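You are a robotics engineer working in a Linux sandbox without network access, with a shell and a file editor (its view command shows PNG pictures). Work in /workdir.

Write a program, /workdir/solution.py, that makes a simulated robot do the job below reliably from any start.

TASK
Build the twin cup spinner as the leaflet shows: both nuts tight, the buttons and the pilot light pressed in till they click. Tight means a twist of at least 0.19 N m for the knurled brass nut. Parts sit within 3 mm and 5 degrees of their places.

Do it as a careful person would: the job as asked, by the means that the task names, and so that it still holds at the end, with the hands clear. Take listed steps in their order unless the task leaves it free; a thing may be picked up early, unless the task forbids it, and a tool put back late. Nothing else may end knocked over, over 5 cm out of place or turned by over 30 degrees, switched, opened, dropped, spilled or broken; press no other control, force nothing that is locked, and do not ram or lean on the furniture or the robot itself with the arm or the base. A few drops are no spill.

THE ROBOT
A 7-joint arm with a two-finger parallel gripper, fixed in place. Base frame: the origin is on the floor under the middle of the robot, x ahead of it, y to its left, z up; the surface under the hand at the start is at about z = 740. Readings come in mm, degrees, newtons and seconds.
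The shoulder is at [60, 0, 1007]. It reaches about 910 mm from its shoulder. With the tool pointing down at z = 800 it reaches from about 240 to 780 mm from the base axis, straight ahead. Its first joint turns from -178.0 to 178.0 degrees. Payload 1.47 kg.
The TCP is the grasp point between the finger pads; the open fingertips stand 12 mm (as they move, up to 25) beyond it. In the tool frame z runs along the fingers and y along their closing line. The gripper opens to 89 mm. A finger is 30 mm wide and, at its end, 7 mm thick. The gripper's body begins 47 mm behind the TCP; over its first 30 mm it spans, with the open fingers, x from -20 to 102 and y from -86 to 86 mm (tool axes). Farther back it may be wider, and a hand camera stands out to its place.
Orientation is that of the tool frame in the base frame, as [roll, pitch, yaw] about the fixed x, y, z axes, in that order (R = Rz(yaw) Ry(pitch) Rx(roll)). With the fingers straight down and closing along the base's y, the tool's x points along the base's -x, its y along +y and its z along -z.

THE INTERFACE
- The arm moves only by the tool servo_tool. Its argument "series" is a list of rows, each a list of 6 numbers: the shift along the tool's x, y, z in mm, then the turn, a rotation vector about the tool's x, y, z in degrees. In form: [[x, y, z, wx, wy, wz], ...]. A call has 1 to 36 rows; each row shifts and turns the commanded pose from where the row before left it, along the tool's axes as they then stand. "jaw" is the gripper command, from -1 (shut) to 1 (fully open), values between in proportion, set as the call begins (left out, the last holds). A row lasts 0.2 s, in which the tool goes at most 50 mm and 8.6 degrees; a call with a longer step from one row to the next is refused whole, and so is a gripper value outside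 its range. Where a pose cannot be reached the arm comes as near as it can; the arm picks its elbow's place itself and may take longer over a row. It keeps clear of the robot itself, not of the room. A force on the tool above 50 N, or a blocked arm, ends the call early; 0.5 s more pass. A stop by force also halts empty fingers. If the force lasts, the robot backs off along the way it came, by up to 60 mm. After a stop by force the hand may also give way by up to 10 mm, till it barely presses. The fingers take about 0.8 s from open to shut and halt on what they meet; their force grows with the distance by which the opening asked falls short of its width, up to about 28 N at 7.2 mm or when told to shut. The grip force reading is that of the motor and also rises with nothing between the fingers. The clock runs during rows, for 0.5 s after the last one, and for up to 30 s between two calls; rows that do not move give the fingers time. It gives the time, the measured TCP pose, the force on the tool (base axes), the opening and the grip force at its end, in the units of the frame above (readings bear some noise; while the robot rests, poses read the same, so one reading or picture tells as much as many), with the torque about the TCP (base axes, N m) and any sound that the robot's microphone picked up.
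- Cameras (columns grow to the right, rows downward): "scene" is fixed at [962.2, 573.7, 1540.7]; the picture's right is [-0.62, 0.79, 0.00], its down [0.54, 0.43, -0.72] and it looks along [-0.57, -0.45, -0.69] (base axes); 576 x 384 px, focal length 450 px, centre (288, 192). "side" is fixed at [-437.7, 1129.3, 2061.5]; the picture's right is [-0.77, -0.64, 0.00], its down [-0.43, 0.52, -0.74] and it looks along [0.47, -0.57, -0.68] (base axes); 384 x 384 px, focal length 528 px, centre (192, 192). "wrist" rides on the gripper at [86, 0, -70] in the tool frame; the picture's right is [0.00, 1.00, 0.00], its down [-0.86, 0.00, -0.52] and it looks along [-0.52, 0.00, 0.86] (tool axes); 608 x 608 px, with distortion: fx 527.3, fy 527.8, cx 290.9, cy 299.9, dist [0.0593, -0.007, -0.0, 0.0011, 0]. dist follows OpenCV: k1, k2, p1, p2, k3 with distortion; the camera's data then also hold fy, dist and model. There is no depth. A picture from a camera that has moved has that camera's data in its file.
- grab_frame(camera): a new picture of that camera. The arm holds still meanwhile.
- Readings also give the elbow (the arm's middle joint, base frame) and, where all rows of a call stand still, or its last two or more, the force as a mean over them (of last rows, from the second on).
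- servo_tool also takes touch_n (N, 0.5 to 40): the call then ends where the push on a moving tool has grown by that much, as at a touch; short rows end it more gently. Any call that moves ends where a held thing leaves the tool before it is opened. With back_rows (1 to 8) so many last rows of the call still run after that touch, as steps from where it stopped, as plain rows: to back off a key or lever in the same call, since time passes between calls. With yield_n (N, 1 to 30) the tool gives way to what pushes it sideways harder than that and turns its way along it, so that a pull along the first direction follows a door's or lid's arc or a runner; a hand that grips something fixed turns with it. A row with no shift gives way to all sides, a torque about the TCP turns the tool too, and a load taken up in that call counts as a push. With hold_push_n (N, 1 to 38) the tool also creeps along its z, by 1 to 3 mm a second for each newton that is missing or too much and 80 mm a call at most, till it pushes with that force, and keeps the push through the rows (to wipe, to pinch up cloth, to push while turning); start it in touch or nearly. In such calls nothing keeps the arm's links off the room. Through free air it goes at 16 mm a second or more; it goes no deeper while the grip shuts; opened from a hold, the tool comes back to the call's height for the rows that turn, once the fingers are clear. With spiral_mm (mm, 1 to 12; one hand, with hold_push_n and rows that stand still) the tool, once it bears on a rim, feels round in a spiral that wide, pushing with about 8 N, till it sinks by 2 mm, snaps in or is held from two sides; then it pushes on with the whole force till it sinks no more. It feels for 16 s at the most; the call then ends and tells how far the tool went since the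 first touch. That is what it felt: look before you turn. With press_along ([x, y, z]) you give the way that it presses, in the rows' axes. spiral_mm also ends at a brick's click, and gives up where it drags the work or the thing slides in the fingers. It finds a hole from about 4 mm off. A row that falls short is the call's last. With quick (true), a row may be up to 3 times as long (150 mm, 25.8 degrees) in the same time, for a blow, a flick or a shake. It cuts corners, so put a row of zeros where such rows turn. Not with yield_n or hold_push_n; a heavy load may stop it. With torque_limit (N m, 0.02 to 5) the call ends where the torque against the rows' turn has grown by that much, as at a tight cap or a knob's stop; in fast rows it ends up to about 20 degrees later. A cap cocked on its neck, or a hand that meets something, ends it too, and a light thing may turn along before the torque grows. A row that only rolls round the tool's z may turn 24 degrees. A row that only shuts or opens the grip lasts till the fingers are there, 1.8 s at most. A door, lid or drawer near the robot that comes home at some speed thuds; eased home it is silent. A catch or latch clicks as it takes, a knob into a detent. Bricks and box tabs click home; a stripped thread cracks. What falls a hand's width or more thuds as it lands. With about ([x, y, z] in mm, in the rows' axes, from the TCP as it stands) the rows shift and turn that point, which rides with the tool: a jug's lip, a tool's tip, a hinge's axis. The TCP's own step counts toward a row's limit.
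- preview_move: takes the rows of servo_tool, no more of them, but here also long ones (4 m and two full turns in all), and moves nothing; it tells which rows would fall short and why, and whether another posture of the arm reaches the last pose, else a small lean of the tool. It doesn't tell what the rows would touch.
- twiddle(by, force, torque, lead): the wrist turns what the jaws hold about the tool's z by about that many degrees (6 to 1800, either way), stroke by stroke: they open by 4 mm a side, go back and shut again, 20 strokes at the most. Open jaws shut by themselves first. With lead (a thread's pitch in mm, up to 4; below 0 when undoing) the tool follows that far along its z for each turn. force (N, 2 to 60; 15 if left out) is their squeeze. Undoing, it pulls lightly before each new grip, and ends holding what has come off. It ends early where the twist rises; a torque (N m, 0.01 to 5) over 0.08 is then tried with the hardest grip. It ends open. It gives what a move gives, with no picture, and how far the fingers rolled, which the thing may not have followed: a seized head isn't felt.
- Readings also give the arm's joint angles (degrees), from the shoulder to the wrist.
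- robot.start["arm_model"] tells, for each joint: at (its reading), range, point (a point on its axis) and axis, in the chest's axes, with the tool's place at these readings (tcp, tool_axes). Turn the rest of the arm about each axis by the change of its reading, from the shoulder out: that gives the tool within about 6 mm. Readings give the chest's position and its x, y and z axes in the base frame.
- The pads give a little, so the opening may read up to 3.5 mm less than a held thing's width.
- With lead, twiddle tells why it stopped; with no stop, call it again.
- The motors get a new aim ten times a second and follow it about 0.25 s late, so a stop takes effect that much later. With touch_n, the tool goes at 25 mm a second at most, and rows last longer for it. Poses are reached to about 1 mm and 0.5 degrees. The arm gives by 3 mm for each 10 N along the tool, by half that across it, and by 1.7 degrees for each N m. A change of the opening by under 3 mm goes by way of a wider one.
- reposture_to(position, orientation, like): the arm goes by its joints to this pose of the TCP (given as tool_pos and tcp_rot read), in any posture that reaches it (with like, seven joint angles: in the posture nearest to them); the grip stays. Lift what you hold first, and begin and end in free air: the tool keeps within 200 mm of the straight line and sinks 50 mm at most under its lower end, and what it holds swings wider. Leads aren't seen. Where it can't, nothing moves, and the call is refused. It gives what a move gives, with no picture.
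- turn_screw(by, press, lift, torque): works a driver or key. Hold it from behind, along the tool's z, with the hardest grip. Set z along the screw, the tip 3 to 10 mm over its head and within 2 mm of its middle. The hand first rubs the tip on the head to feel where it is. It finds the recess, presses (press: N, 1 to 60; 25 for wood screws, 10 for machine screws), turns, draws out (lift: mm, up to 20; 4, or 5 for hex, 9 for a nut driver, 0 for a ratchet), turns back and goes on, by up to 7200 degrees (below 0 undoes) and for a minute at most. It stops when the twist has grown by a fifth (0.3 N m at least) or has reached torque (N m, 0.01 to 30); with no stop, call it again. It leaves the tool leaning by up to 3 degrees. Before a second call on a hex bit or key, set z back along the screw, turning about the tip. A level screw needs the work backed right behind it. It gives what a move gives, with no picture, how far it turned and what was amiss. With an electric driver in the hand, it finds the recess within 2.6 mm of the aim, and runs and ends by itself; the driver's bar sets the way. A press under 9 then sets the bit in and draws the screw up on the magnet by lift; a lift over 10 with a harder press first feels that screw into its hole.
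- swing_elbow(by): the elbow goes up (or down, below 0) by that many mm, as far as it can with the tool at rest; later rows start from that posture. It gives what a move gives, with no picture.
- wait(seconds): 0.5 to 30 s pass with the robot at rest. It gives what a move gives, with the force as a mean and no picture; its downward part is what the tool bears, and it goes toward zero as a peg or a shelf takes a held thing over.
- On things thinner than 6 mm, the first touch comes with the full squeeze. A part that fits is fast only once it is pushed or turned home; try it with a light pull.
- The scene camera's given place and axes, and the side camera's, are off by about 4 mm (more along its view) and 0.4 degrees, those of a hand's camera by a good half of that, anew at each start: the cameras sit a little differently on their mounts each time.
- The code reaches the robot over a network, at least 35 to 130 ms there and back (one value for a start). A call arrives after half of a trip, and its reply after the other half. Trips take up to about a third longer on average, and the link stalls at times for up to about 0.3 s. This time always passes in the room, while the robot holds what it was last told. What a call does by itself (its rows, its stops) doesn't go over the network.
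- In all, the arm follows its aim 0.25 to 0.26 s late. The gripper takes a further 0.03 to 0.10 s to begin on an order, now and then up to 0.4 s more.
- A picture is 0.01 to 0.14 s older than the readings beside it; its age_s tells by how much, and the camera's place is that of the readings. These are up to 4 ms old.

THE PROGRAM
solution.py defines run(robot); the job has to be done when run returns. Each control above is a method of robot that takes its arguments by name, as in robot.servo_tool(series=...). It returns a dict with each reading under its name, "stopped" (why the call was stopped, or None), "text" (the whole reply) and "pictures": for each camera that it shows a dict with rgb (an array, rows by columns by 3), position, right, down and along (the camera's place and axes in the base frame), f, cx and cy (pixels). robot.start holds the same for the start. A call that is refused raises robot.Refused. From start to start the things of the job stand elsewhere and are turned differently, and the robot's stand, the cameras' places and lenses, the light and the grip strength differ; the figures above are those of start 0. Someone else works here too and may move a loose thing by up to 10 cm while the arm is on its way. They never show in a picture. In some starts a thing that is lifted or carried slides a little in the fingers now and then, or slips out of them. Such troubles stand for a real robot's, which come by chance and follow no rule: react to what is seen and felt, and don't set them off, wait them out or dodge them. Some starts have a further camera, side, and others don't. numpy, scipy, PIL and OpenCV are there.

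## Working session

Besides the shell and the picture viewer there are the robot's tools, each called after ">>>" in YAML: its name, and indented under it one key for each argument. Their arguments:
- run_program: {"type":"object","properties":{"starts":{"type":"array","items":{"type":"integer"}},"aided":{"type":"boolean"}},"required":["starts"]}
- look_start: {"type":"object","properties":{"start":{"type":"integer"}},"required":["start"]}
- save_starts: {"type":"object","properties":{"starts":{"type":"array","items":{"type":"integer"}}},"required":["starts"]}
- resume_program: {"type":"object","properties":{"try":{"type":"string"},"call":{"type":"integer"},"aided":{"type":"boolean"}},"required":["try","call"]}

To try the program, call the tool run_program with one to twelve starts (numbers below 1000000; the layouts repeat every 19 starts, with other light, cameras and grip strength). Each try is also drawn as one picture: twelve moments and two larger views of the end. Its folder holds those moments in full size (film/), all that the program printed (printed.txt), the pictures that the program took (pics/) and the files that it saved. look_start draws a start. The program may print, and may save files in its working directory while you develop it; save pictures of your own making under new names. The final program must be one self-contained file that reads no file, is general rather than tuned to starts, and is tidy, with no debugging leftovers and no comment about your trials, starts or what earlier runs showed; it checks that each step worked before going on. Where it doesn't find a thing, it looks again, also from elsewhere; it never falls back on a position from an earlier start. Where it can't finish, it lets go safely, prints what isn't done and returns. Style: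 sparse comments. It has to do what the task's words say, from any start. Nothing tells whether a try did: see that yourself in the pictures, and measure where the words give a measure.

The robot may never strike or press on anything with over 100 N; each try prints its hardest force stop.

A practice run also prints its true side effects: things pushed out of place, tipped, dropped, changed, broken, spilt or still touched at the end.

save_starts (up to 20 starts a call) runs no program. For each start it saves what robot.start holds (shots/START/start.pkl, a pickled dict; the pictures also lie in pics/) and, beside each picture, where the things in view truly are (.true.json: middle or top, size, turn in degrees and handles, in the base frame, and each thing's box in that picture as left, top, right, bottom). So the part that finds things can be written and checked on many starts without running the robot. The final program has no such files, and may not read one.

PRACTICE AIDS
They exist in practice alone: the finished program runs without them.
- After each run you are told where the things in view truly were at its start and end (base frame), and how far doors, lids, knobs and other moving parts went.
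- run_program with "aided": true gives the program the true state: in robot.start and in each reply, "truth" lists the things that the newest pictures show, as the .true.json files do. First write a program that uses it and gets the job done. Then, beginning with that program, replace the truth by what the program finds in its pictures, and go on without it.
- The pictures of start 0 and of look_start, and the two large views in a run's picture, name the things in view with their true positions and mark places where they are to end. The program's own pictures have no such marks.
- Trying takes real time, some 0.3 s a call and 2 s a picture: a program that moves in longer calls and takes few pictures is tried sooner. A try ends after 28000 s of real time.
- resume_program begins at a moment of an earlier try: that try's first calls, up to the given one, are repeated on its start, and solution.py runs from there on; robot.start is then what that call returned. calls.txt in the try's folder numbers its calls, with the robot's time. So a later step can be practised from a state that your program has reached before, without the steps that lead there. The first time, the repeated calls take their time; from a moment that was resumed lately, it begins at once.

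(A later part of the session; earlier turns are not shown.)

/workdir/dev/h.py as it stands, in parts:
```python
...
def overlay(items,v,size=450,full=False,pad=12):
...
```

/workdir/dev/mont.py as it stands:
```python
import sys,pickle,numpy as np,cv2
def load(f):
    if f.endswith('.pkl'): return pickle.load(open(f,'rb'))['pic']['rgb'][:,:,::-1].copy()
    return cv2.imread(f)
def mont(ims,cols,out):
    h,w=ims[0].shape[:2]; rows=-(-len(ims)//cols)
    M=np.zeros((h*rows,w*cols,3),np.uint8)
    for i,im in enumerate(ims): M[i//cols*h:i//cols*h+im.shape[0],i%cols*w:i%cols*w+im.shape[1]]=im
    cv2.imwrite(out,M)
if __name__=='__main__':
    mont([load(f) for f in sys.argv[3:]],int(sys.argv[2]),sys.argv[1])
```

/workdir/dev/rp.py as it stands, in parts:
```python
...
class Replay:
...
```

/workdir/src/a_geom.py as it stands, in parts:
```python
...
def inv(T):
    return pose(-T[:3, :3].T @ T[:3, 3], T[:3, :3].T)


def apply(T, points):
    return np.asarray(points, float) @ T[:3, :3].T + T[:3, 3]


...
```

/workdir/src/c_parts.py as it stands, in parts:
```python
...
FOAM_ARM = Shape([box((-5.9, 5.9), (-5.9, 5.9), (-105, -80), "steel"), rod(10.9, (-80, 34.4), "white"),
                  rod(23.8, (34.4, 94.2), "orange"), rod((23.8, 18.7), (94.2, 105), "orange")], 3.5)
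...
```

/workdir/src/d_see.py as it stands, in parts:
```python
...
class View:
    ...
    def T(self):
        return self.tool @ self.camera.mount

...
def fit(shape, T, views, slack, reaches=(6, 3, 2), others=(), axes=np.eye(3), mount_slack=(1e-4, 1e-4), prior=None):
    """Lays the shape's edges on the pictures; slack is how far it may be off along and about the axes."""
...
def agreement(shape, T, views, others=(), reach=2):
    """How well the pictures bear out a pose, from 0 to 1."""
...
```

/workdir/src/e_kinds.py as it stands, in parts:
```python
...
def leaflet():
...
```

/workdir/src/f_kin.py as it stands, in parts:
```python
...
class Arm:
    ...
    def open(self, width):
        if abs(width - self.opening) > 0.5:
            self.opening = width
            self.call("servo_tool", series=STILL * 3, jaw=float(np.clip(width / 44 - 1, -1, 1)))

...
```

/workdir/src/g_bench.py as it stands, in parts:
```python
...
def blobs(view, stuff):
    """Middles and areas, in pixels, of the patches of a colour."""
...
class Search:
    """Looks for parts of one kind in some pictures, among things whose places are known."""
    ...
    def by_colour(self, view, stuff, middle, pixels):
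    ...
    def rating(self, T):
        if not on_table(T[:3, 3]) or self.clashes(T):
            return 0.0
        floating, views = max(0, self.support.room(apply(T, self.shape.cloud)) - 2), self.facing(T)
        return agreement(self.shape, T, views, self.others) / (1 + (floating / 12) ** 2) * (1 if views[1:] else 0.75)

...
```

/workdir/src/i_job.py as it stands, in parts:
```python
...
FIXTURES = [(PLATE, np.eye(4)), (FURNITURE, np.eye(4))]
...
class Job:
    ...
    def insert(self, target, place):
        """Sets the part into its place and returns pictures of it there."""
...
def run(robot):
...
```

View /tmp/pm.png

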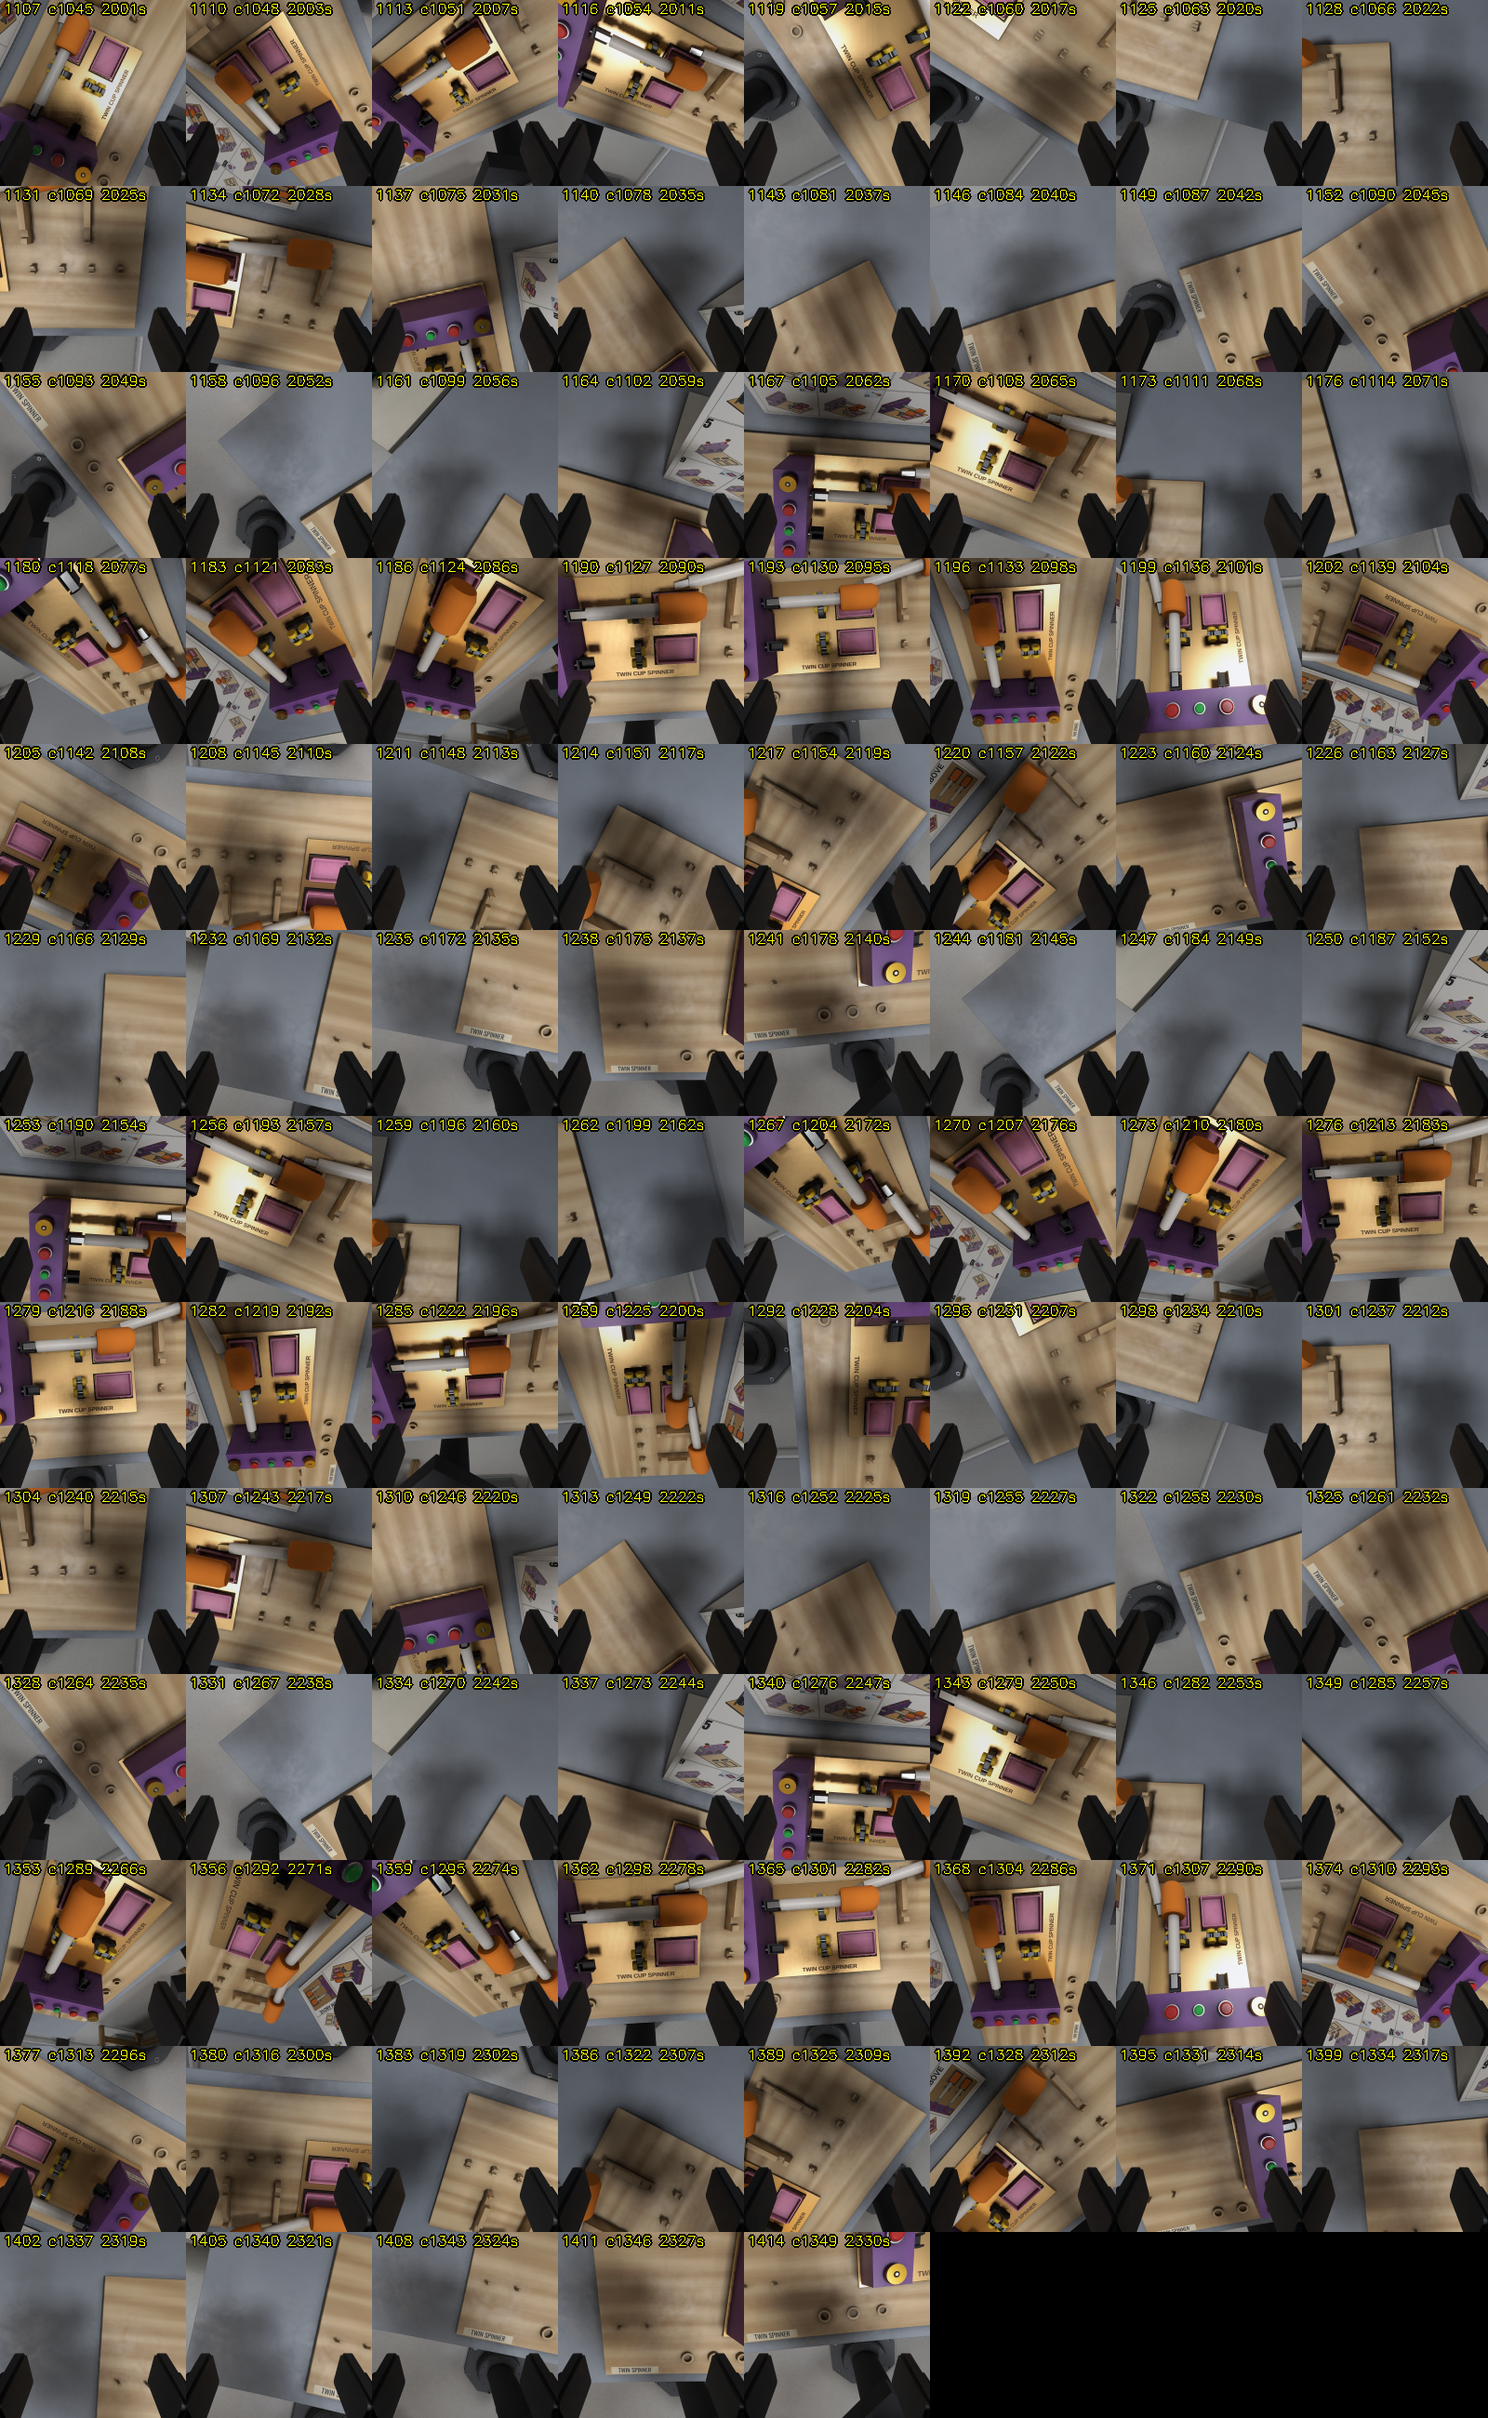

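```bash
cd /workdir && export OMP_NUM_THREADS=1 OPENBLAS_NUM_THREADS=1; cat dev/h.py | head -30; cat src/c_parts.py; cat > dev/t30.py <<'E'
exec(open('/workdir/dev/rp.py').read())
import time
r=Replay('028_start124',(401,505),45)
pl=leaflet()
others=FIXTURES+[(p.kind.shape,p.T) for p in pl[:-2]]+[(FOAM_ARM,p.T) for p in pl[-2:] if p.T[0,3]>0]
print(apply(inv(r.cam.work),(687,353,792)))
ids=[i for i in r.ids if 1107<=i<=1176]
views=[r.v(i) for i in ids]
s=Search(foam_arm,views,others)
for i in (1134,1128,1170):
    v=r.v(i)
    for m,px in blobs(v,'orange'):
        g=s.by_colour(v,'orange',m,px)
        print(i,m,px,len(g),[round(agreement(FOAM_ARM,T,[v],others,5),2) for T in g][:30])
t=time.time(); f=s.run(1); print(time.time()-t,[(round(a,2),T[:3,3].round(),T[:3,2].round(2)) for a,T in f])
print([(round(a,2),T[:3,3].round().tolist()) for a,T in s.found])
E
python3 dev/t30.py
```

```text
import time,glob,os
exec(open('/workdir/dev/data.py').read())
for f in sorted(glob.glob('/workdir/src/*.py')): exec(compile(open(f).read(),f,'exec'))
np.set_printoptions(precision=2,suppress=True,linewidth=160)
def toolpose(r): return pose(r['tool_pos'],Rotation.from_euler('xyz',r['tcp_rot'],degrees=True).as_matrix())
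def show(T): return np.r_[T[:3,3],Rotation.from_matrix(T[:3,:3]).as_euler('xyz',degrees=True)].round(2)
def load(s,cal=True):
    st=start(s); d=survey(s); cam=Camera(st['pictures']['wrist'],toolpose(st)); cam.work=d['W']@pose([-10,0,752])
    vs=[View(v['pic'],cam,pose(v['p'],v['R']),88.5) for v in d['views']]
    f=f'/workdir/dev/cal/{s}.pkl'
    if cal and os.path.exists(f): cam.__dict__.update(pickle.load(open(f,'rb')))
    return cam,vs,d
def overlay(items,v,size=450,full=False,pad=12):
    uvs=[v.project(apply(T,sh.outline(apply(inv(T),v.eye),1/v.focal[0])[0])) for sh,T in items]
    uv=np.vstack(uvs); uv=uv[((uv>0)&(uv<607)).all(1)]
    if full or len(uv)<2: c=np.array([304,304.]); h=304
    else: c=(uv.min(0)+uv.max(0))/2; h=(uv.max(0)-uv.min(0)).max()/2+pad
    k=size/2/h
    im=cv2.warpAffine((255*(v.rgb[:,:,::-1]/255)**.75).astype(np.uint8),np.array([[k,0,k*(h-c[0])],[0,k,k*(h-c[1])]]),(size,size),flags=cv2.INTER_CUBIC)
    for u in (uv-c+h)*k: cv2.circle(im,tuple((u*16).astype(int)),14,(255,255,0),-1,cv2.LINE_AA,4)
    return im
class Log:
    def __init__(s,run):
        s.d=d=pickle.load(open(f'/workdir/runs/{run}/log.pkl','rb')); s.cam=Camera.__new__(Camera); s.cam.__dict__.update(d['cam']); s._v={}
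        s.ev=d['ev']
    def v(s,i):
        if i not in s._v:
            e=s.d['views'][i]; s._v[i]=View({**e['pic'],'rgb':cv2.imdecode(e['pic']['rgb'],1)},s.cam,e['hand'],e['width']); s._v[i].id=i
        return s._v[i]
    def find(s,tag=None,kind=None): return [(t,k) for t,k in s.ev if (tag is None or t in tag) and (kind is None or k['kind']==kind)]
# ---------------------------------------------------------------- models
# The work frame lies on the board under the plate, with x away from the robot and y toward the motors.

TABLE, PLATE_TOP, STUD_TOP = -12.0, 6.0, 118.0
SIDES = (-1, 1)

PLATE = Shape([box((-105, 105), (-137, 155), (0, PLATE_TOP), "plate")] + [solid for s in SIDES for solid in (
    *walls((42 * s, 118), (26.3, 13.3), 2.5, (PLATE_TOP, 49), "black"),
    *walls((42 * s, -12), (24.4, 8.3), 2.7, (PLATE_TOP, 20), "black"),
    *walls((42 * s, -86), (30.7, 43.8), 2.7, (PLATE_TOP, 11), "black"),
    box((17 * s, 67 * s), (106, 130), (PLATE_TOP, 37), "black"),
    rod(3, (PLATE_TOP, STUD_TOP), "steel", at=(84 * s, 124, 0)))], 5)

RACKS = Shape([box((-3, 113), ys, (0, 33), "wood") for ys in ((-198, -184), (-312, -298))]
              + [box((-64, -46), (y - 5, y + 5), (0, 17), "wood") for y in (-195, -255, -315, -375)]
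              + [rod(r, (0, 8), "wood", at=(-155, y, 0)) for r, y in ((11, 110), (13, 170), (13, 230))]
              + [rod(3, (0, 22), "wood", at=(-80, y, 0)) for y in (320, 380)], 8)

FURNITURE = Shape([box((-200, 140), (-421, 421), (TABLE, 0), "wood"), box((-450, 430), (-750, -690), (TABLE, 700), "wall")]
                  + [box((172 + 15 * k, 430), (-310, 190), (TABLE, 15 + 23 * k), "card") for k in range(13)], 60)

MOTOR = Shape([box((-22, -2), (-23, 23), (-26, 26), "steel", 2),
               rod(13.5, (-38, -22), "brass", 3, at=(0, 0, 4), axis=X),
               rod(3, (-2, 12), "steel", at=(0, 0, 2), axis=X),
               box((12, 16), (-9.45, 9.45), (-7.2, 8), "black"),
               box((12, 38), (-9.45, 9.45), (-7.2, -4.5), "black")]
              + [box((12, 38), (6.7 * s, 9.45 * s), (-7.2, 8), "black") for s in SIDES], 3)

TUBE = Shape([rod(6.92, (-47, 47), "steel")] + [rod(4.3, (47 * s - 0.05, 47 * s + 0.05), "hole") for s in SIDES], 3.5)

HOOD = Shape([box((-26.5, 26.5), (-100, 100), (46, 49), "purple"),
              box((-26.5, -23.5), (-100, 100), (-49, 49), "purple"),
              box((23.5, 26.5), (-100, 100), (16.5, 49), "purple"),
              box((-22.3, 22.3), (-100.05, -99.95), (-12, 18), "label")]
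             + [box((23.5, 26.5), ys, (-49, 49), "purple") for ys in ((-100, -49), (-35, 35), (49, 100))]
             + [box((-26.5, 26.5), (97 * s, 100 * s), (-49, 49), "purple") for s in SIDES]
             + [rod(r, (48.95, 49.05), "hole", at=(0, y, 0))
                for r, y in ((3.6, -84), (8.1, -38), (6.1, 0), (8.1, 38), (3.6, 84))], 6)

# Polished brass mirrors the colours around it, so close up a nut is known by its outline alone.
NUT, PLAIN_NUT = (Shape([rod(12.45, (-2.9, 7), stuff), rod(7, (-7, -2.9), stuff)]
                        + [rod(3.7, (7 * s - 0.05, 7 * s + 0.05), "hole") for s in SIDES], 2) for stuff in ("brass", "steel"))

BUTTON = Shape([rod(7.8, (-11, -3.5), "black", 1), rod(10.65, (-3.5, 4.9), "steel"), rod(8.85, (4.9, 9.7), "red", 1.2)], 1.8)

PILOT = Shape([rod(5.7, (-11, -3.1), "black", 1), rod(8.25, (-3.1, 5.1), "steel"), rod(6.35, (5.1, 10), "green", 1.3)], 1.5)

POST = Shape([box((-5, 5), (-20.9, 20.9), (-23, 15.4), "grey")]
             + [box((-5, 5), ys, (-23, 22.4), "grey") for ys in ((-20.9, -14.5), (-7.5, 7.5), (14.5, 20.9))], 2.3)

ROLLER = Shape([rod(3, (-5.8, 5.8), "steel")] + [rod(8.9, span, "yellow", 1.2) for span in ((5.8, 13.5), (-13.5, -5.8))], 1.8)

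PAN = Shape([box((-39.8, 39.8), (-26.9, 26.9), (-8, -5.3), "pink", 3.8),
             *walls((0, 0), (39.8, 26.9), 2.8, (-5.4, 8.2), "pink", 1)], 4)

FOAM_ARM = Shape([box((-5.9, 5.9), (-5.9, 5.9), (-105, -80), "steel"), rod(10.9, (-80, 34.4), "white"),
                  rod(23.8, (34.4, 94.2), "orange"), rod((23.8, 18.7), (94.2, 105), "orange")], 3.5)


def fingertip(width):
    """How far the fingertips stand beyond the TCP."""
    return np.sqrt(55 ** 2 - (width / 2 - 8.9) ** 2) - 29.9


@functools.lru_cache(None)
def fingers(width):
    h, t = width / 2, fingertip(width)
    return Shape([solid for s in SIDES for solid in (
        box((-15, 15), (s * h, s * (h + 7)), (t - 39, t), "black"),
        box((-11, 11), (s * h, s * (h + 13)), (t - 39, t - 15), "black"),
        box((-17, 17), (s * (h + 2), s * (h + 19)), (t - 56, t - 38), "black"),
        box((-19, 19), (s * (h + 2), s * (h + 35)), (-48, t - 55), "black"))], 4)


def slim_palm(width):
    """The hand behind the fingers: body, knuckles, plug, camera and its stalk."""
    return Shape([box(xs, (-y, y), zs, "black") for xs, y, zs in (
        ((-22, 22), 51, (-77, -47)), ((-36, 36), 51, (-180, -77)), ((-12, 12), min(87, 53 + 0.42 * width), (-95, -42)),
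        ((-54, -30), 24, (-135, -80)), ((70, 110), 15, (-105, -62)), ((30, 80), 8, (-135, -80)))], 7)


PALM = Shape([box((-22, 104), (-86, 86), (-77, -47), "black"), box((-45, 125), (-86, 86), (-180, -77), "black")], 9)


[  95.51 -185.44   40.62]
1134 [342.   1.] 76 0 []
1134 [322.  29.] 580 0 []
1134 [405. 223.] 13148 30 [np.float64(0.08), np.float64(0.05), np.float64(0.02), np.float64(0.02), np.float64(0.14), np.float64(0.01), np.float64(0.04), np.float64(0.02), np.float64(0.01), np.float64(0.03), np.float64(0.06), np.float64(0.07), np.float64(0.04), np.float64(0.11), np.float64(0.18), np.float64(0.04), np.float64(0.04), np.float64(0.08), np.float64(0.17), np.float64(0.07), np.float64(0.03), np.float64(0.06), np.float64(0.09), np.float64(0.01), np.float64(0.01), np.float64(0.04), np.float64(0.1), np.float64(0.07), np.float64(0.03), np.float64(0.08)]
1134 [187. 179.] 164 0 []
1134 [ 65. 267.] 13572 0 []
1128 [ 20. 175.] 3828 30 [np.float64(0.01), np.float64(0.01), np.float64(0.01), np.float64(0.01), np.float64(0.03), np.float64(0.01), np.float64(0.01), np.float64(0.01), np.float64(0.01), np.float64(0.01), np.float64(0.02), np.float64(0.01), np.float64(0.01), np.float64(0.01), np.float64(0.0), np.float64(0.01), np.float64(0.0), np.float64(0.01), np.float64(0.04), np.float64(0.03), np.float64(0.01), np.float64(0.01), np.float64(0.01), np.float64(0.01), np.float64(0.02), np.float64(0.01), np.float64(0.0), np.float64(0.04), np.float64(0.01), np.float64(0.01)]
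1170 [290. 145.] 504 0 []
1170 [375. 217.] 13288 0 []
1170 [411. 168.] 216 0 []
1170 [213. 253.] 388 0 []
1.399021863937378 [(np.float64(0.13), array([ 102., -200.,   70.]), array([-0.  , -0.87, -0.49]))]
[(np.float64(0.1), [85.0, -192.0, 31.0]), (np.float64(0.13), [102.0, -200.0, 70.0])]
```

```bash
cd /workdir && cat src/d_see.py
```

```text
# ---------------------------------------------------------------- pictures

# stuff: hue, half its range, least chroma
TINTS = {"red": (8, 21, 0.5), "pink": (-18, 19, 0.28), "purple": (-47, 24, 0.28), "green": (145, 38, 0.35),
         "orange": (58, 10, 0.8), "yellow": (81, 12, 0.6), "brass": (83, 17, 0.56)}
WOOD = np.array([180, 153, 118])


def likeness(stuff, rgb):
    """How much colours look like a stuff, from 0 to 1; None for a stuff with no colour of its own."""
    if stuff not in TINTS and stuff not in ("black", "grey", "white"):
        return None
    logs = np.log(rgb + 4)
    a, b = logs[..., 0] - logs[..., 1], logs[..., 1] - logs[..., 2]
    chroma, light = np.hypot(a, b), rgb[..., 1]
    if stuff in TINTS:
        hue, half, least = TINTS[stuff]
        off = np.abs(wrap(np.degrees(np.arctan2(b, a)) - hue))
        return ramp(off, half + 4, half - 4) * ramp(chroma, 0.8 * least, 1.2 * least)
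    if stuff == "black":
        return ramp(light, 100, 60) * ramp(chroma, 0.7, 0.45)
    return ramp(chroma, 0.36, 0.22) * (ramp(light, 50, 100) if stuff == "white" else ramp(light, 190, 150))


def sample(image, uv):
    flat = np.ascontiguousarray(uv, np.float32).reshape(-1, uv.shape[-2], 2)
    out = cv2.remap(image, flat, None, cv2.INTER_LINEAR, borderMode=cv2.BORDER_REPLICATE)
    return out.reshape(uv.shape[:-1] + image.shape[2:])


class Camera:
    """What is known of the wrist camera: its mount, its colour gains and the work frame that it looks at."""

    def __init__(self, picture, tool):
        self.mount = inv(tool) @ pose(picture["position"], frame_yz(np.array(picture["down"]), picture["along"]))
        self.gain = np.ones(3, np.float32)
        self.work = np.eye(4)


class View:
    def __init__(self, picture, camera, hand, width):
        self.rgb, self.camera, self.hand, self.fingers = picture["rgb"], camera, hand, fingers(round(width))
        self.focal = np.array([picture["f"], picture.get("fy", picture["f"])])
        self.centre = np.array([picture["cx"], picture["cy"]])
        self.dist = np.array(picture.get("dist", np.zeros(5)), float)
        self.size = np.array(self.rgb.shape[1::-1])
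        self.smooth = cv2.GaussianBlur(self.rgb.astype(np.float32), (0, 0), 0.7)

    @property
    def tool(self):
        return inv(self.camera.work) @ self.hand

    @property
    def T(self):
        return self.tool @ self.camera.mount

    @property
    def eye(self):
        return self.T[:3, 3]

    def colours(self, uv):
        return sample(self.smooth, uv) * self.camera.gain

    def project(self, points):
        local = apply(inv(self.T), points)
        depth = np.maximum(local[..., 2], 5)
        x, y = np.clip(local[..., 0] / depth, -1.5, 1.5), np.clip(local[..., 1] / depth, -1.5, 1.5)
        k1, k2, p1, p2, k3 = self.dist
        r2 = x * x + y * y
        radial = 1 + r2 * (k1 + r2 * (k2 + r2 * k3))
        return np.stack([x * radial + 2 * p1 * x * y + p2 * (r2 + 2 * x * x),
                         y * radial + 2 * p2 * x * y + p1 * (r2 + 2 * y * y)], -1) * self.focal + self.centre

    def rays(self, uv):
        K = np.array([[self.focal[0], 0, self.centre[0]], [0, self.focal[1], self.centre[1]], [0, 0, 1]])
        xy = cv2.undistortPoints(np.array(uv, float).reshape(-1, 1, 2), K, self.dist)[:, 0]
        return unit(np.column_stack([xy, np.ones(len(xy))])) @ self.T[:3, :3].T

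    def at_height(self, uv, z):
        rays = self.rays(uv)
        return self.eye + rays * ((z - self.eye[2]) / np.minimum(rays[:, 2], -0.05))[:, None]

    def shows(self, points, others=()):
        """Which points lie in the picture, hidden neither by the fingers nor by other shapes."""
        uv, eye = self.project(points), self.eye
        seen = ((uv > 3) & (uv < self.size - 4)).all(1)
        if not seen.any():
            return seen
        middle = points[seen].mean(0)
        ray, spread = unit(middle - eye), norm(points[seen] - middle, axis=1).max()
        for shape, T in [(self.fingers, self.tool), *others]:
            if seen.any() and norm(np.cross(T[:3, 3] - eye, ray)) < shape.radius + spread:
                back = inv(T)
                shrink = -0.3 if shape is self.fingers else 0.8
                seen[seen] = ~shape.hides(apply(back, eye), apply(back, points[seen]), shrink)
        return seen


Edges = collections.namedtuple("Edges", "points pixels normal offset worth sure")


def match(shape, T, view, reach, others):
    """Seeks the shape's edges in a picture, up to reach pixels across their run."""
    points, tangents, sides, _ = shape.outline(apply(inv(T), view.eye), 1 / view.focal[0])
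    seen = view.shows(apply(T, points), others)
    if seen.sum() < 4:
        return None
    points, tangents, sides = points[seen], tangents[seen], sides[seen]
    uv = view.project(apply(T, points))
    along = unit(view.project(apply(T, points + 0.1 * tangents)) - uv)
    normal = along[:, ::-1] * (-1, 1)
    steps = np.arange(-reach - 2.5, reach + 2.6, 0.5)
    lines = uv[:, None] + steps[:, None] * normal[:, None]
    left, middle, right = view.colours(np.array([lines + k * along[:, None] for k in (-1.5, 0, 1.5)]))
    profile, steps = (left + middle + right) / 3, steps[4:-4]
    slope = profile[:, 5:-3] - profile[:, 3:-5]
    steep = norm(slope, axis=2)
    sure = (steep - 0.5 * norm((right - left)[:, 4:-4], axis=2) - 1) / (profile[:, 4:-4, 1] + 40)
    sure = np.maximum(sure, 0) / (np.abs(sure) + 0.04)
    sure[:, 1:-1] *= (steep[:, 1:-1] >= steep[:, 2:]) & (steep[:, 1:-1] > steep[:, :-2])
    sure[:, [0, -1]] = 0
    dark = np.isin(sides, ("black", "hole"))
    sure[slope.sum(2) * (1.0 * dark[:, :1] - dark[:, 1:]) < 0] *= 0.2
    border = sides[:, 0] != sides[:, 1]
    for stuff in set(sides[border].flat):
        rows = border & (sides == stuff).any(1)
        like = likeness(stuff, profile[rows])
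        if like is not None:
            first = sides[rows, :1] == stuff
            inner, outer = np.where(first, like[:, :-8], like[:, 8:]), np.where(first, like[:, 8:], like[:, :-8])
            trust = 0.75 if stuff in TINTS else 0.4
            outer *= ~(sides[rows] == "hole").any(1, keepdims=True) * (1 if stuff in TINTS else 0.3)
            sure[rows] *= (1 - trust * (1 - inner)) * (1 - 0.8 * trust * outer)
    row, k = np.arange(len(uv)), (sure * np.exp(-(steps / reach) ** 2)).argmax(1).clip(1, len(steps) - 2)
    a, b, c = steep[row, k - 1], steep[row, k], steep[row, k + 1]
    offset = steps[k] + np.clip(0.25 * (a - c) / np.minimum(a - 2 * b + c, -1e-6), -0.25, 0.25)
    return Edges(points, uv + offset[:, None] * normal, normal, offset, np.where(border, 1, 0.5), sure[row, k])


def fit(shape, T, views, slack, reaches=(6, 3, 2), others=(), axes=np.eye(3), mount_slack=(1e-4, 1e-4), prior=None):
    """Lays the shape's edges on the pictures; slack is how far it may be off along and about the axes."""
    camera, prior = views[0].camera, T if prior is None else prior
    slack = np.r_[slack, np.repeat(mount_slack, 3)] * np.tile(np.repeat([1, np.pi / 180], 3), 2)
    mount = camera.mount
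    for reach in reaches:
        found = [(view, match(shape, T, view, reach, others)) for view in views]
        for _ in range(3):
            moved = inv(mount) @ camera.mount
            H = np.diag(slack ** -2.0)
            g = H @ np.r_[(T[:3, 3] - prior[:3, 3]) @ axes, rotvec(T[:3, :3] @ prior[:3, :3].T) @ axes,
                          moved[:3, 3], rotvec(moved[:3, :3])]
            for view, edges in found:
                if edges is None:
                    continue
                points, pixels, normal, _, worth, sure = edges
                C, points = view.T, apply(T, points)
                miss = ((view.project(points) - pixels) * normal).sum(1)
                local = apply(inv(C), points)
                pull = np.column_stack([normal, -(normal * local[:, :2]).sum(1) / local[:, 2]])
                pull *= view.focal[0] / local[:, 2:]
                force = pull @ C[:3, :3].T
                J = np.hstack([force @ axes, np.cross(points - T[:3, 3], force) @ axes, -pull, -np.cross(local, pull)])
                scale = max(0.7, reach / 2.5)
                weight = worth * sure / (scale ** 2 + miss ** 2) / 3
                H += J.T @ (J * weight[:, None])
                g += J.T @ (weight * miss)
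            step = -np.linalg.solve(H, g)
            T = pose(T[:3, 3] + axes @ step[:3], Rotation.from_rotvec(axes @ step[3:6]).as_matrix() @ T[:3, :3])
            if mount_slack[0] > 0.01:
                camera.mount = camera.mount @ small_pose(step[6:])
    return T


def facing(shape, T, view):
    """The skin that faces the camera: points, their stuff and how large they look."""
    eye = apply(inv(T), view.eye)
    area = (unit(eye - shape.skin) * shape.normal).sum(1)
    front = area > 0.15
    front[front] = ~shape.hides(eye, shape.skin[front])
    return apply(T, shape.skin[front]), shape.stuff[shape.skin_of[front]], area[front] * (1.6 * shape.pitch) ** 2


def colouring(shape, colours, stuffs, area):
    """For each stuff, how much of its skin has a fitting colour, and how much shows."""
    tally = {}
    for stuff in set(stuffs):
        rows = stuffs == stuff
        like = likeness(stuff, colours[rows])
        if like is None:
            foreign = [likeness(other, colours[rows]) for other in set(shape.stuff) & set(TINTS)]
            if stuff == "hole" or not foreign:
                continue
            like = 1 - 0.6 * np.max(foreign, 0)
        tally[stuff] = np.array([like @ area[rows], area[rows].sum()])
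    return tally


def blend(tallies):
    sums = [sum(tally.get(stuff, 0) for tally in tallies) for stuff in set().union(*tallies)]
    return np.average([good / total for good, total in sums], weights=[total ** 0.5 for _, total in sums]) if sums else 1.0


def hits(edges, reach):
    return np.minimum(1, 1.5 * edges.sure) * np.exp(-(1.2 * edges.offset / reach) ** 2)


def agreement(shape, T, views, others=(), reach=2):
    """How well the pictures bear out a pose, from 0 to 1."""
    found, expected, tallies = 0.0, 3.0, []
    for view in views:
        edges = match(shape, T, view, reach, others)
        if edges is None:
            continue
        parallel = (edges.normal @ edges.normal.T) ** 40 @ edges.worth
        found += np.average(hits(edges, reach), weights=edges.worth / np.sqrt(parallel)) * edges.worth.sum()
        expected += edges.worth.sum()
        points, stuffs, area = facing(shape, T, view)
        seen = view.shows(points, others)
        if seen.any():
            tallies.append(colouring(shape, view.colours(view.project(points[seen])), stuffs[seen], area[seen]))
    return found / expected * blend(tallies)


def in_line(pixels, normals, others, span):
    """How many other pixels lie along the edge through each pixel, within a span."""
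    apart = others - pixels[:, None]
    return ((np.abs(apart @ normals[..., None])[..., 0] < 2) & (norm(apart, axis=2) < span)).sum(1)


def duel(shape, poses, views, others):
    """By how many edge points the first of two poses beats the second, where their outlines differ."""
    lead = 0.0
    for view in views:
        both = [match(shape, T, view, 3, others) for T in poses]
        if all(both):
            a, b = (view.project(apply(T, edges.points)) for T, edges in zip(poses, both))
            span = 0.8 * shape.pitch * view.focal[0] / norm(poses[0][:3, 3] - view.eye)
            for sign, edges, own, other in ((1, both[0], a, b), (-1, both[1], b, a)):
                evidence = (hits(edges, 3) - 0.3 * edges.worth ** 0.5) / in_line(own, edges.normal, own, span / 2)
                lead += sign * evidence[in_line(own, edges.normal, other, span + 2) == 0].sum()
    return lead
```

```bash
cd /workdir && export OMP_NUM_THREADS=1 OPENBLAS_NUM_THREADS=1; cat > dev/t31.py <<'E'
exec(open('/workdir/dev/rp.py').read())
import time,sys
sys.path.insert(0,'/workdir/dev')
from mont import mont
r=Replay('028_start124',(401,505),45)
pl=leaflet()
others=FIXTURES+[(p.kind.shape,p.T) for p in pl[:-2]]+[(FOAM_ARM,p.T) for p in pl[-2:] if p.T[0,3]>0]
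ims=[]
for i in (1134,1220):
    v=r.v(i); s=Search(foam_arm,[v],others)
    for m,px in blobs(v,'orange'):
        g=s.by_colour(v,'orange',m,px)
        if not g: continue
        print(i,m,px)
        rows=[]
        for k,T in enumerate(g):
            a5=agreement(FOAM_ARM,T,[v],others,5); a15=agreement(FOAM_ARM,T,[v],others,15)
            U=fit(FOAM_ARM,T,[v],(18,18,20,15,15,15),(30,18,8,4),others)
            rows.append((a15,T,U))
            if k<12: print(k,T[:3,3].round(),T[:3,2].round(2),round(a5,2),round(a15,2),U[:3,3].round(),U[:3,2].round(2),round(s.rating(U),2))
        for a,T,U in sorted(rows,key=lambda x:-x[0])[:2]: ims+= [overlay([(FOAM_ARM,T)],v,380),overlay([(FOAM_ARM,U)],v,380)]
mont(ims,4,'/tmp/o.png')
E
python3 dev/t31.py
```

```text
1134 [405. 223.] 13148
0 [  97. -189.   78.] [ 0.22 -0.84  0.5 ] 0.08 0.27 [  96. -190.   40.] [ 0.16 -0.91  0.38] 0.33
1 [  84. -195.   80.] [ 0.43 -0.75  0.5 ] 0.05 0.15 [  87. -200.   64.] [ 0.38 -0.74  0.56] 0.08
2 [ 162. -229.   72.] [-0.84 -0.22  0.5 ] 0.02 0.05 [ 151. -223.   92.] [-0.75 -0.16  0.64] 0.0
3 [  99. -207.   94.] [ 0.25 -0.43  0.87] 0.02 0.08 [ 103. -203.   78.] [ 0.17 -0.62  0.76] 0.09
4 [ 109. -191.   62.] [-0.   -0.87  0.5 ] 0.14 0.23 [ 102. -189.   33.] [ 0.07 -0.93  0.36] 0.17
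5 [ 157. -268.   78.] [-0.75  0.43  0.5 ] 0.01 0.03 [ 147. -269.   86.] [-0.68  0.54  0.49] 0.03
6 [ 139. -192.   85.] [-0.43 -0.75  0.5 ] 0.04 0.09 [ 136. -197.   90.] [-0.38 -0.75  0.55] 0.03
7 [ 162. -244.   69.] [-0.87  0.    0.5 ] 0.02 0.03 [ 159. -230.   85.] [-0.76 -0.03  0.65] 0.0
8 [ 162. -257.   72.] [-0.84  0.22  0.5 ] 0.01 0.03 [ 163. -260.   72.] [-0.85  0.21  0.48] 0.0
9 [ 145. -301.   69.] [-0.61  0.61 -0.5 ] 0.03 0.16 [ 140. -303.   72.] [-0.48  0.7  -0.53] 0.11
10 [ 106. -204.   94.] [ 0.13 -0.48  0.87] 0.06 0.14 [ 102. -206.   75.] [ 0.15 -0.58  0.8 ] 0.1
11 [  71. -209.   58.] [ 0.61 -0.61  0.5 ] 0.07 0.1 [  68. -205.   61.] [ 0.58 -0.69  0.45] 0.07
1220 [311. 145.] 14768
0 [ 154. -279.   75.] [-0.75  0.43  0.5 ] 0.02 0.06 [ 148. -277.   72.] [-0.75  0.44  0.49] 0.04
1 [ 147. -296.   69.] [-0.61  0.61 -0.5 ] 0.05 0.12 [ 149. -299.   81.] [-0.53  0.74 -0.42] 0.03
2 [ 159. -266.   72.] [-0.84  0.22  0.5 ] 0.01 0.03 [ 158. -269.   80.] [-0.79  0.3   0.53] 0.0
3 [ 156. -283.   69.] [-0.75  0.43 -0.5 ] 0.06 0.07 [ 163. -284.   90.] [-0.69  0.57 -0.46] 0.02
4 [ 144. -291.   46.] [-0.61  0.61  0.5 ] 0.06 0.11 [ 130. -293.   39.] [-0.54  0.64  0.54] 0.05
5 [  94. -200.   78.] [ 0.22 -0.84  0.5 ] 0.06 0.19 [  97. -194.   47.] [ 0.15 -0.89  0.42] 0.22
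6 [ 162. -269.   69.] [-0.84  0.22 -0.5 ] 0.01 0.05 [ 164. -267.   76.] [-0.73  0.39 -0.56] 0.1
7 [ 164. -287.   46.] [-0.87  0.5   0.  ] 0.06 0.1 [ 169. -284.   58.] [-0.84  0.54  0.02] 0.06
8 [  80. -206.   72.] [ 0.43 -0.75  0.5 ] 0.09 0.16 [  84. -205.   59.] [ 0.38 -0.77  0.52] 0.06
9 [ 161. -252.   69.] [-0.87  0.    0.5 ] 0.0 0.02 [ 166. -245.   80.] [-0.83 -0.16  0.53] 0.0
10 [ 134. -266.  109.] [-0.43  0.25  0.87] 0.03 0.05 [ 135. -255.  109.] [-0.43  0.09  0.9 ] 0.03
11 [  55. -239.   58.] [ 0.84 -0.22  0.5 ] 0.01 0.03 [  62. -227.   61.] [ 0.88 -0.23  0.4 ] 0.02
1220 [149. 573.] 6596
0 [ 48. -38.  94.] [-0.61  0.61 -0.5 ] 0.05 0.12 [ 43. -38.  95.] [-0.69  0.65 -0.31] 0.04
1 [-29. -46.  92.] [ 0.43  0.75 -0.5 ] 0.06 0.13 [-30. -45.  98.] [ 0.46  0.73 -0.5 ] 0.05
2 [ 70. -45.  76.] [-0.87  0.5   0.  ] 0.08 0.15 [ 69. -42.  82.] [-0.85  0.53 -0.02] 0.07
3 [-14. -54.  93.] [ 0.22  0.84 -0.5 ] 0.04 0.08 [-10. -61. 100.] [ 0.19  0.86 -0.48] 0.03
4 [ 57. -25.  94.] [-0.75  0.43 -0.5 ] 0.07 0.1 [ 72. -25.  91.] [-0.81  0.42 -0.41] 0.16
5 [ 60. -62.  79.] [-0.71  0.71  0.  ] 0.03 0.1 [ 60. -55.  78.] [-0.67  0.72 -0.19] 0.05
6 [-38. -42.  99.] [ 0.61  0.61 -0.5 ] 0.12 0.19 [-35. -40.  94.] [ 0.6   0.64 -0.48] 0.09
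7 [ 78. -30.  78.] [-0.97  0.26  0.  ] 0.04 0.15 [ 73. -25.  78.] [-0.97  0.19  0.13] 0.11
8 [-64.  -6.  53.] [0.97 0.26 0.  ] 0.13 0.22 [-56.  -3.  50.] [ 0.95  0.29 -0.05] 0.11
9 [  0. -52.  89.] [ 0.    0.87 -0.5 ] 0.11 0.16 [ -0. -48.  88.] [ 0.04  0.87 -0.48] 0.03
10 [ 67. -53.  58.] [-0.75  0.43  0.5 ] 0.02 0.09 [ 71. -51.  61.] [-0.75  0.42  0.51] 0.04
11 [ 74. -40.  58.] [-0.84  0.22  0.5 ] 0.03 0.07 [ 64. -36.  72.] [-0.87  0.15  0.48] 0.05
```

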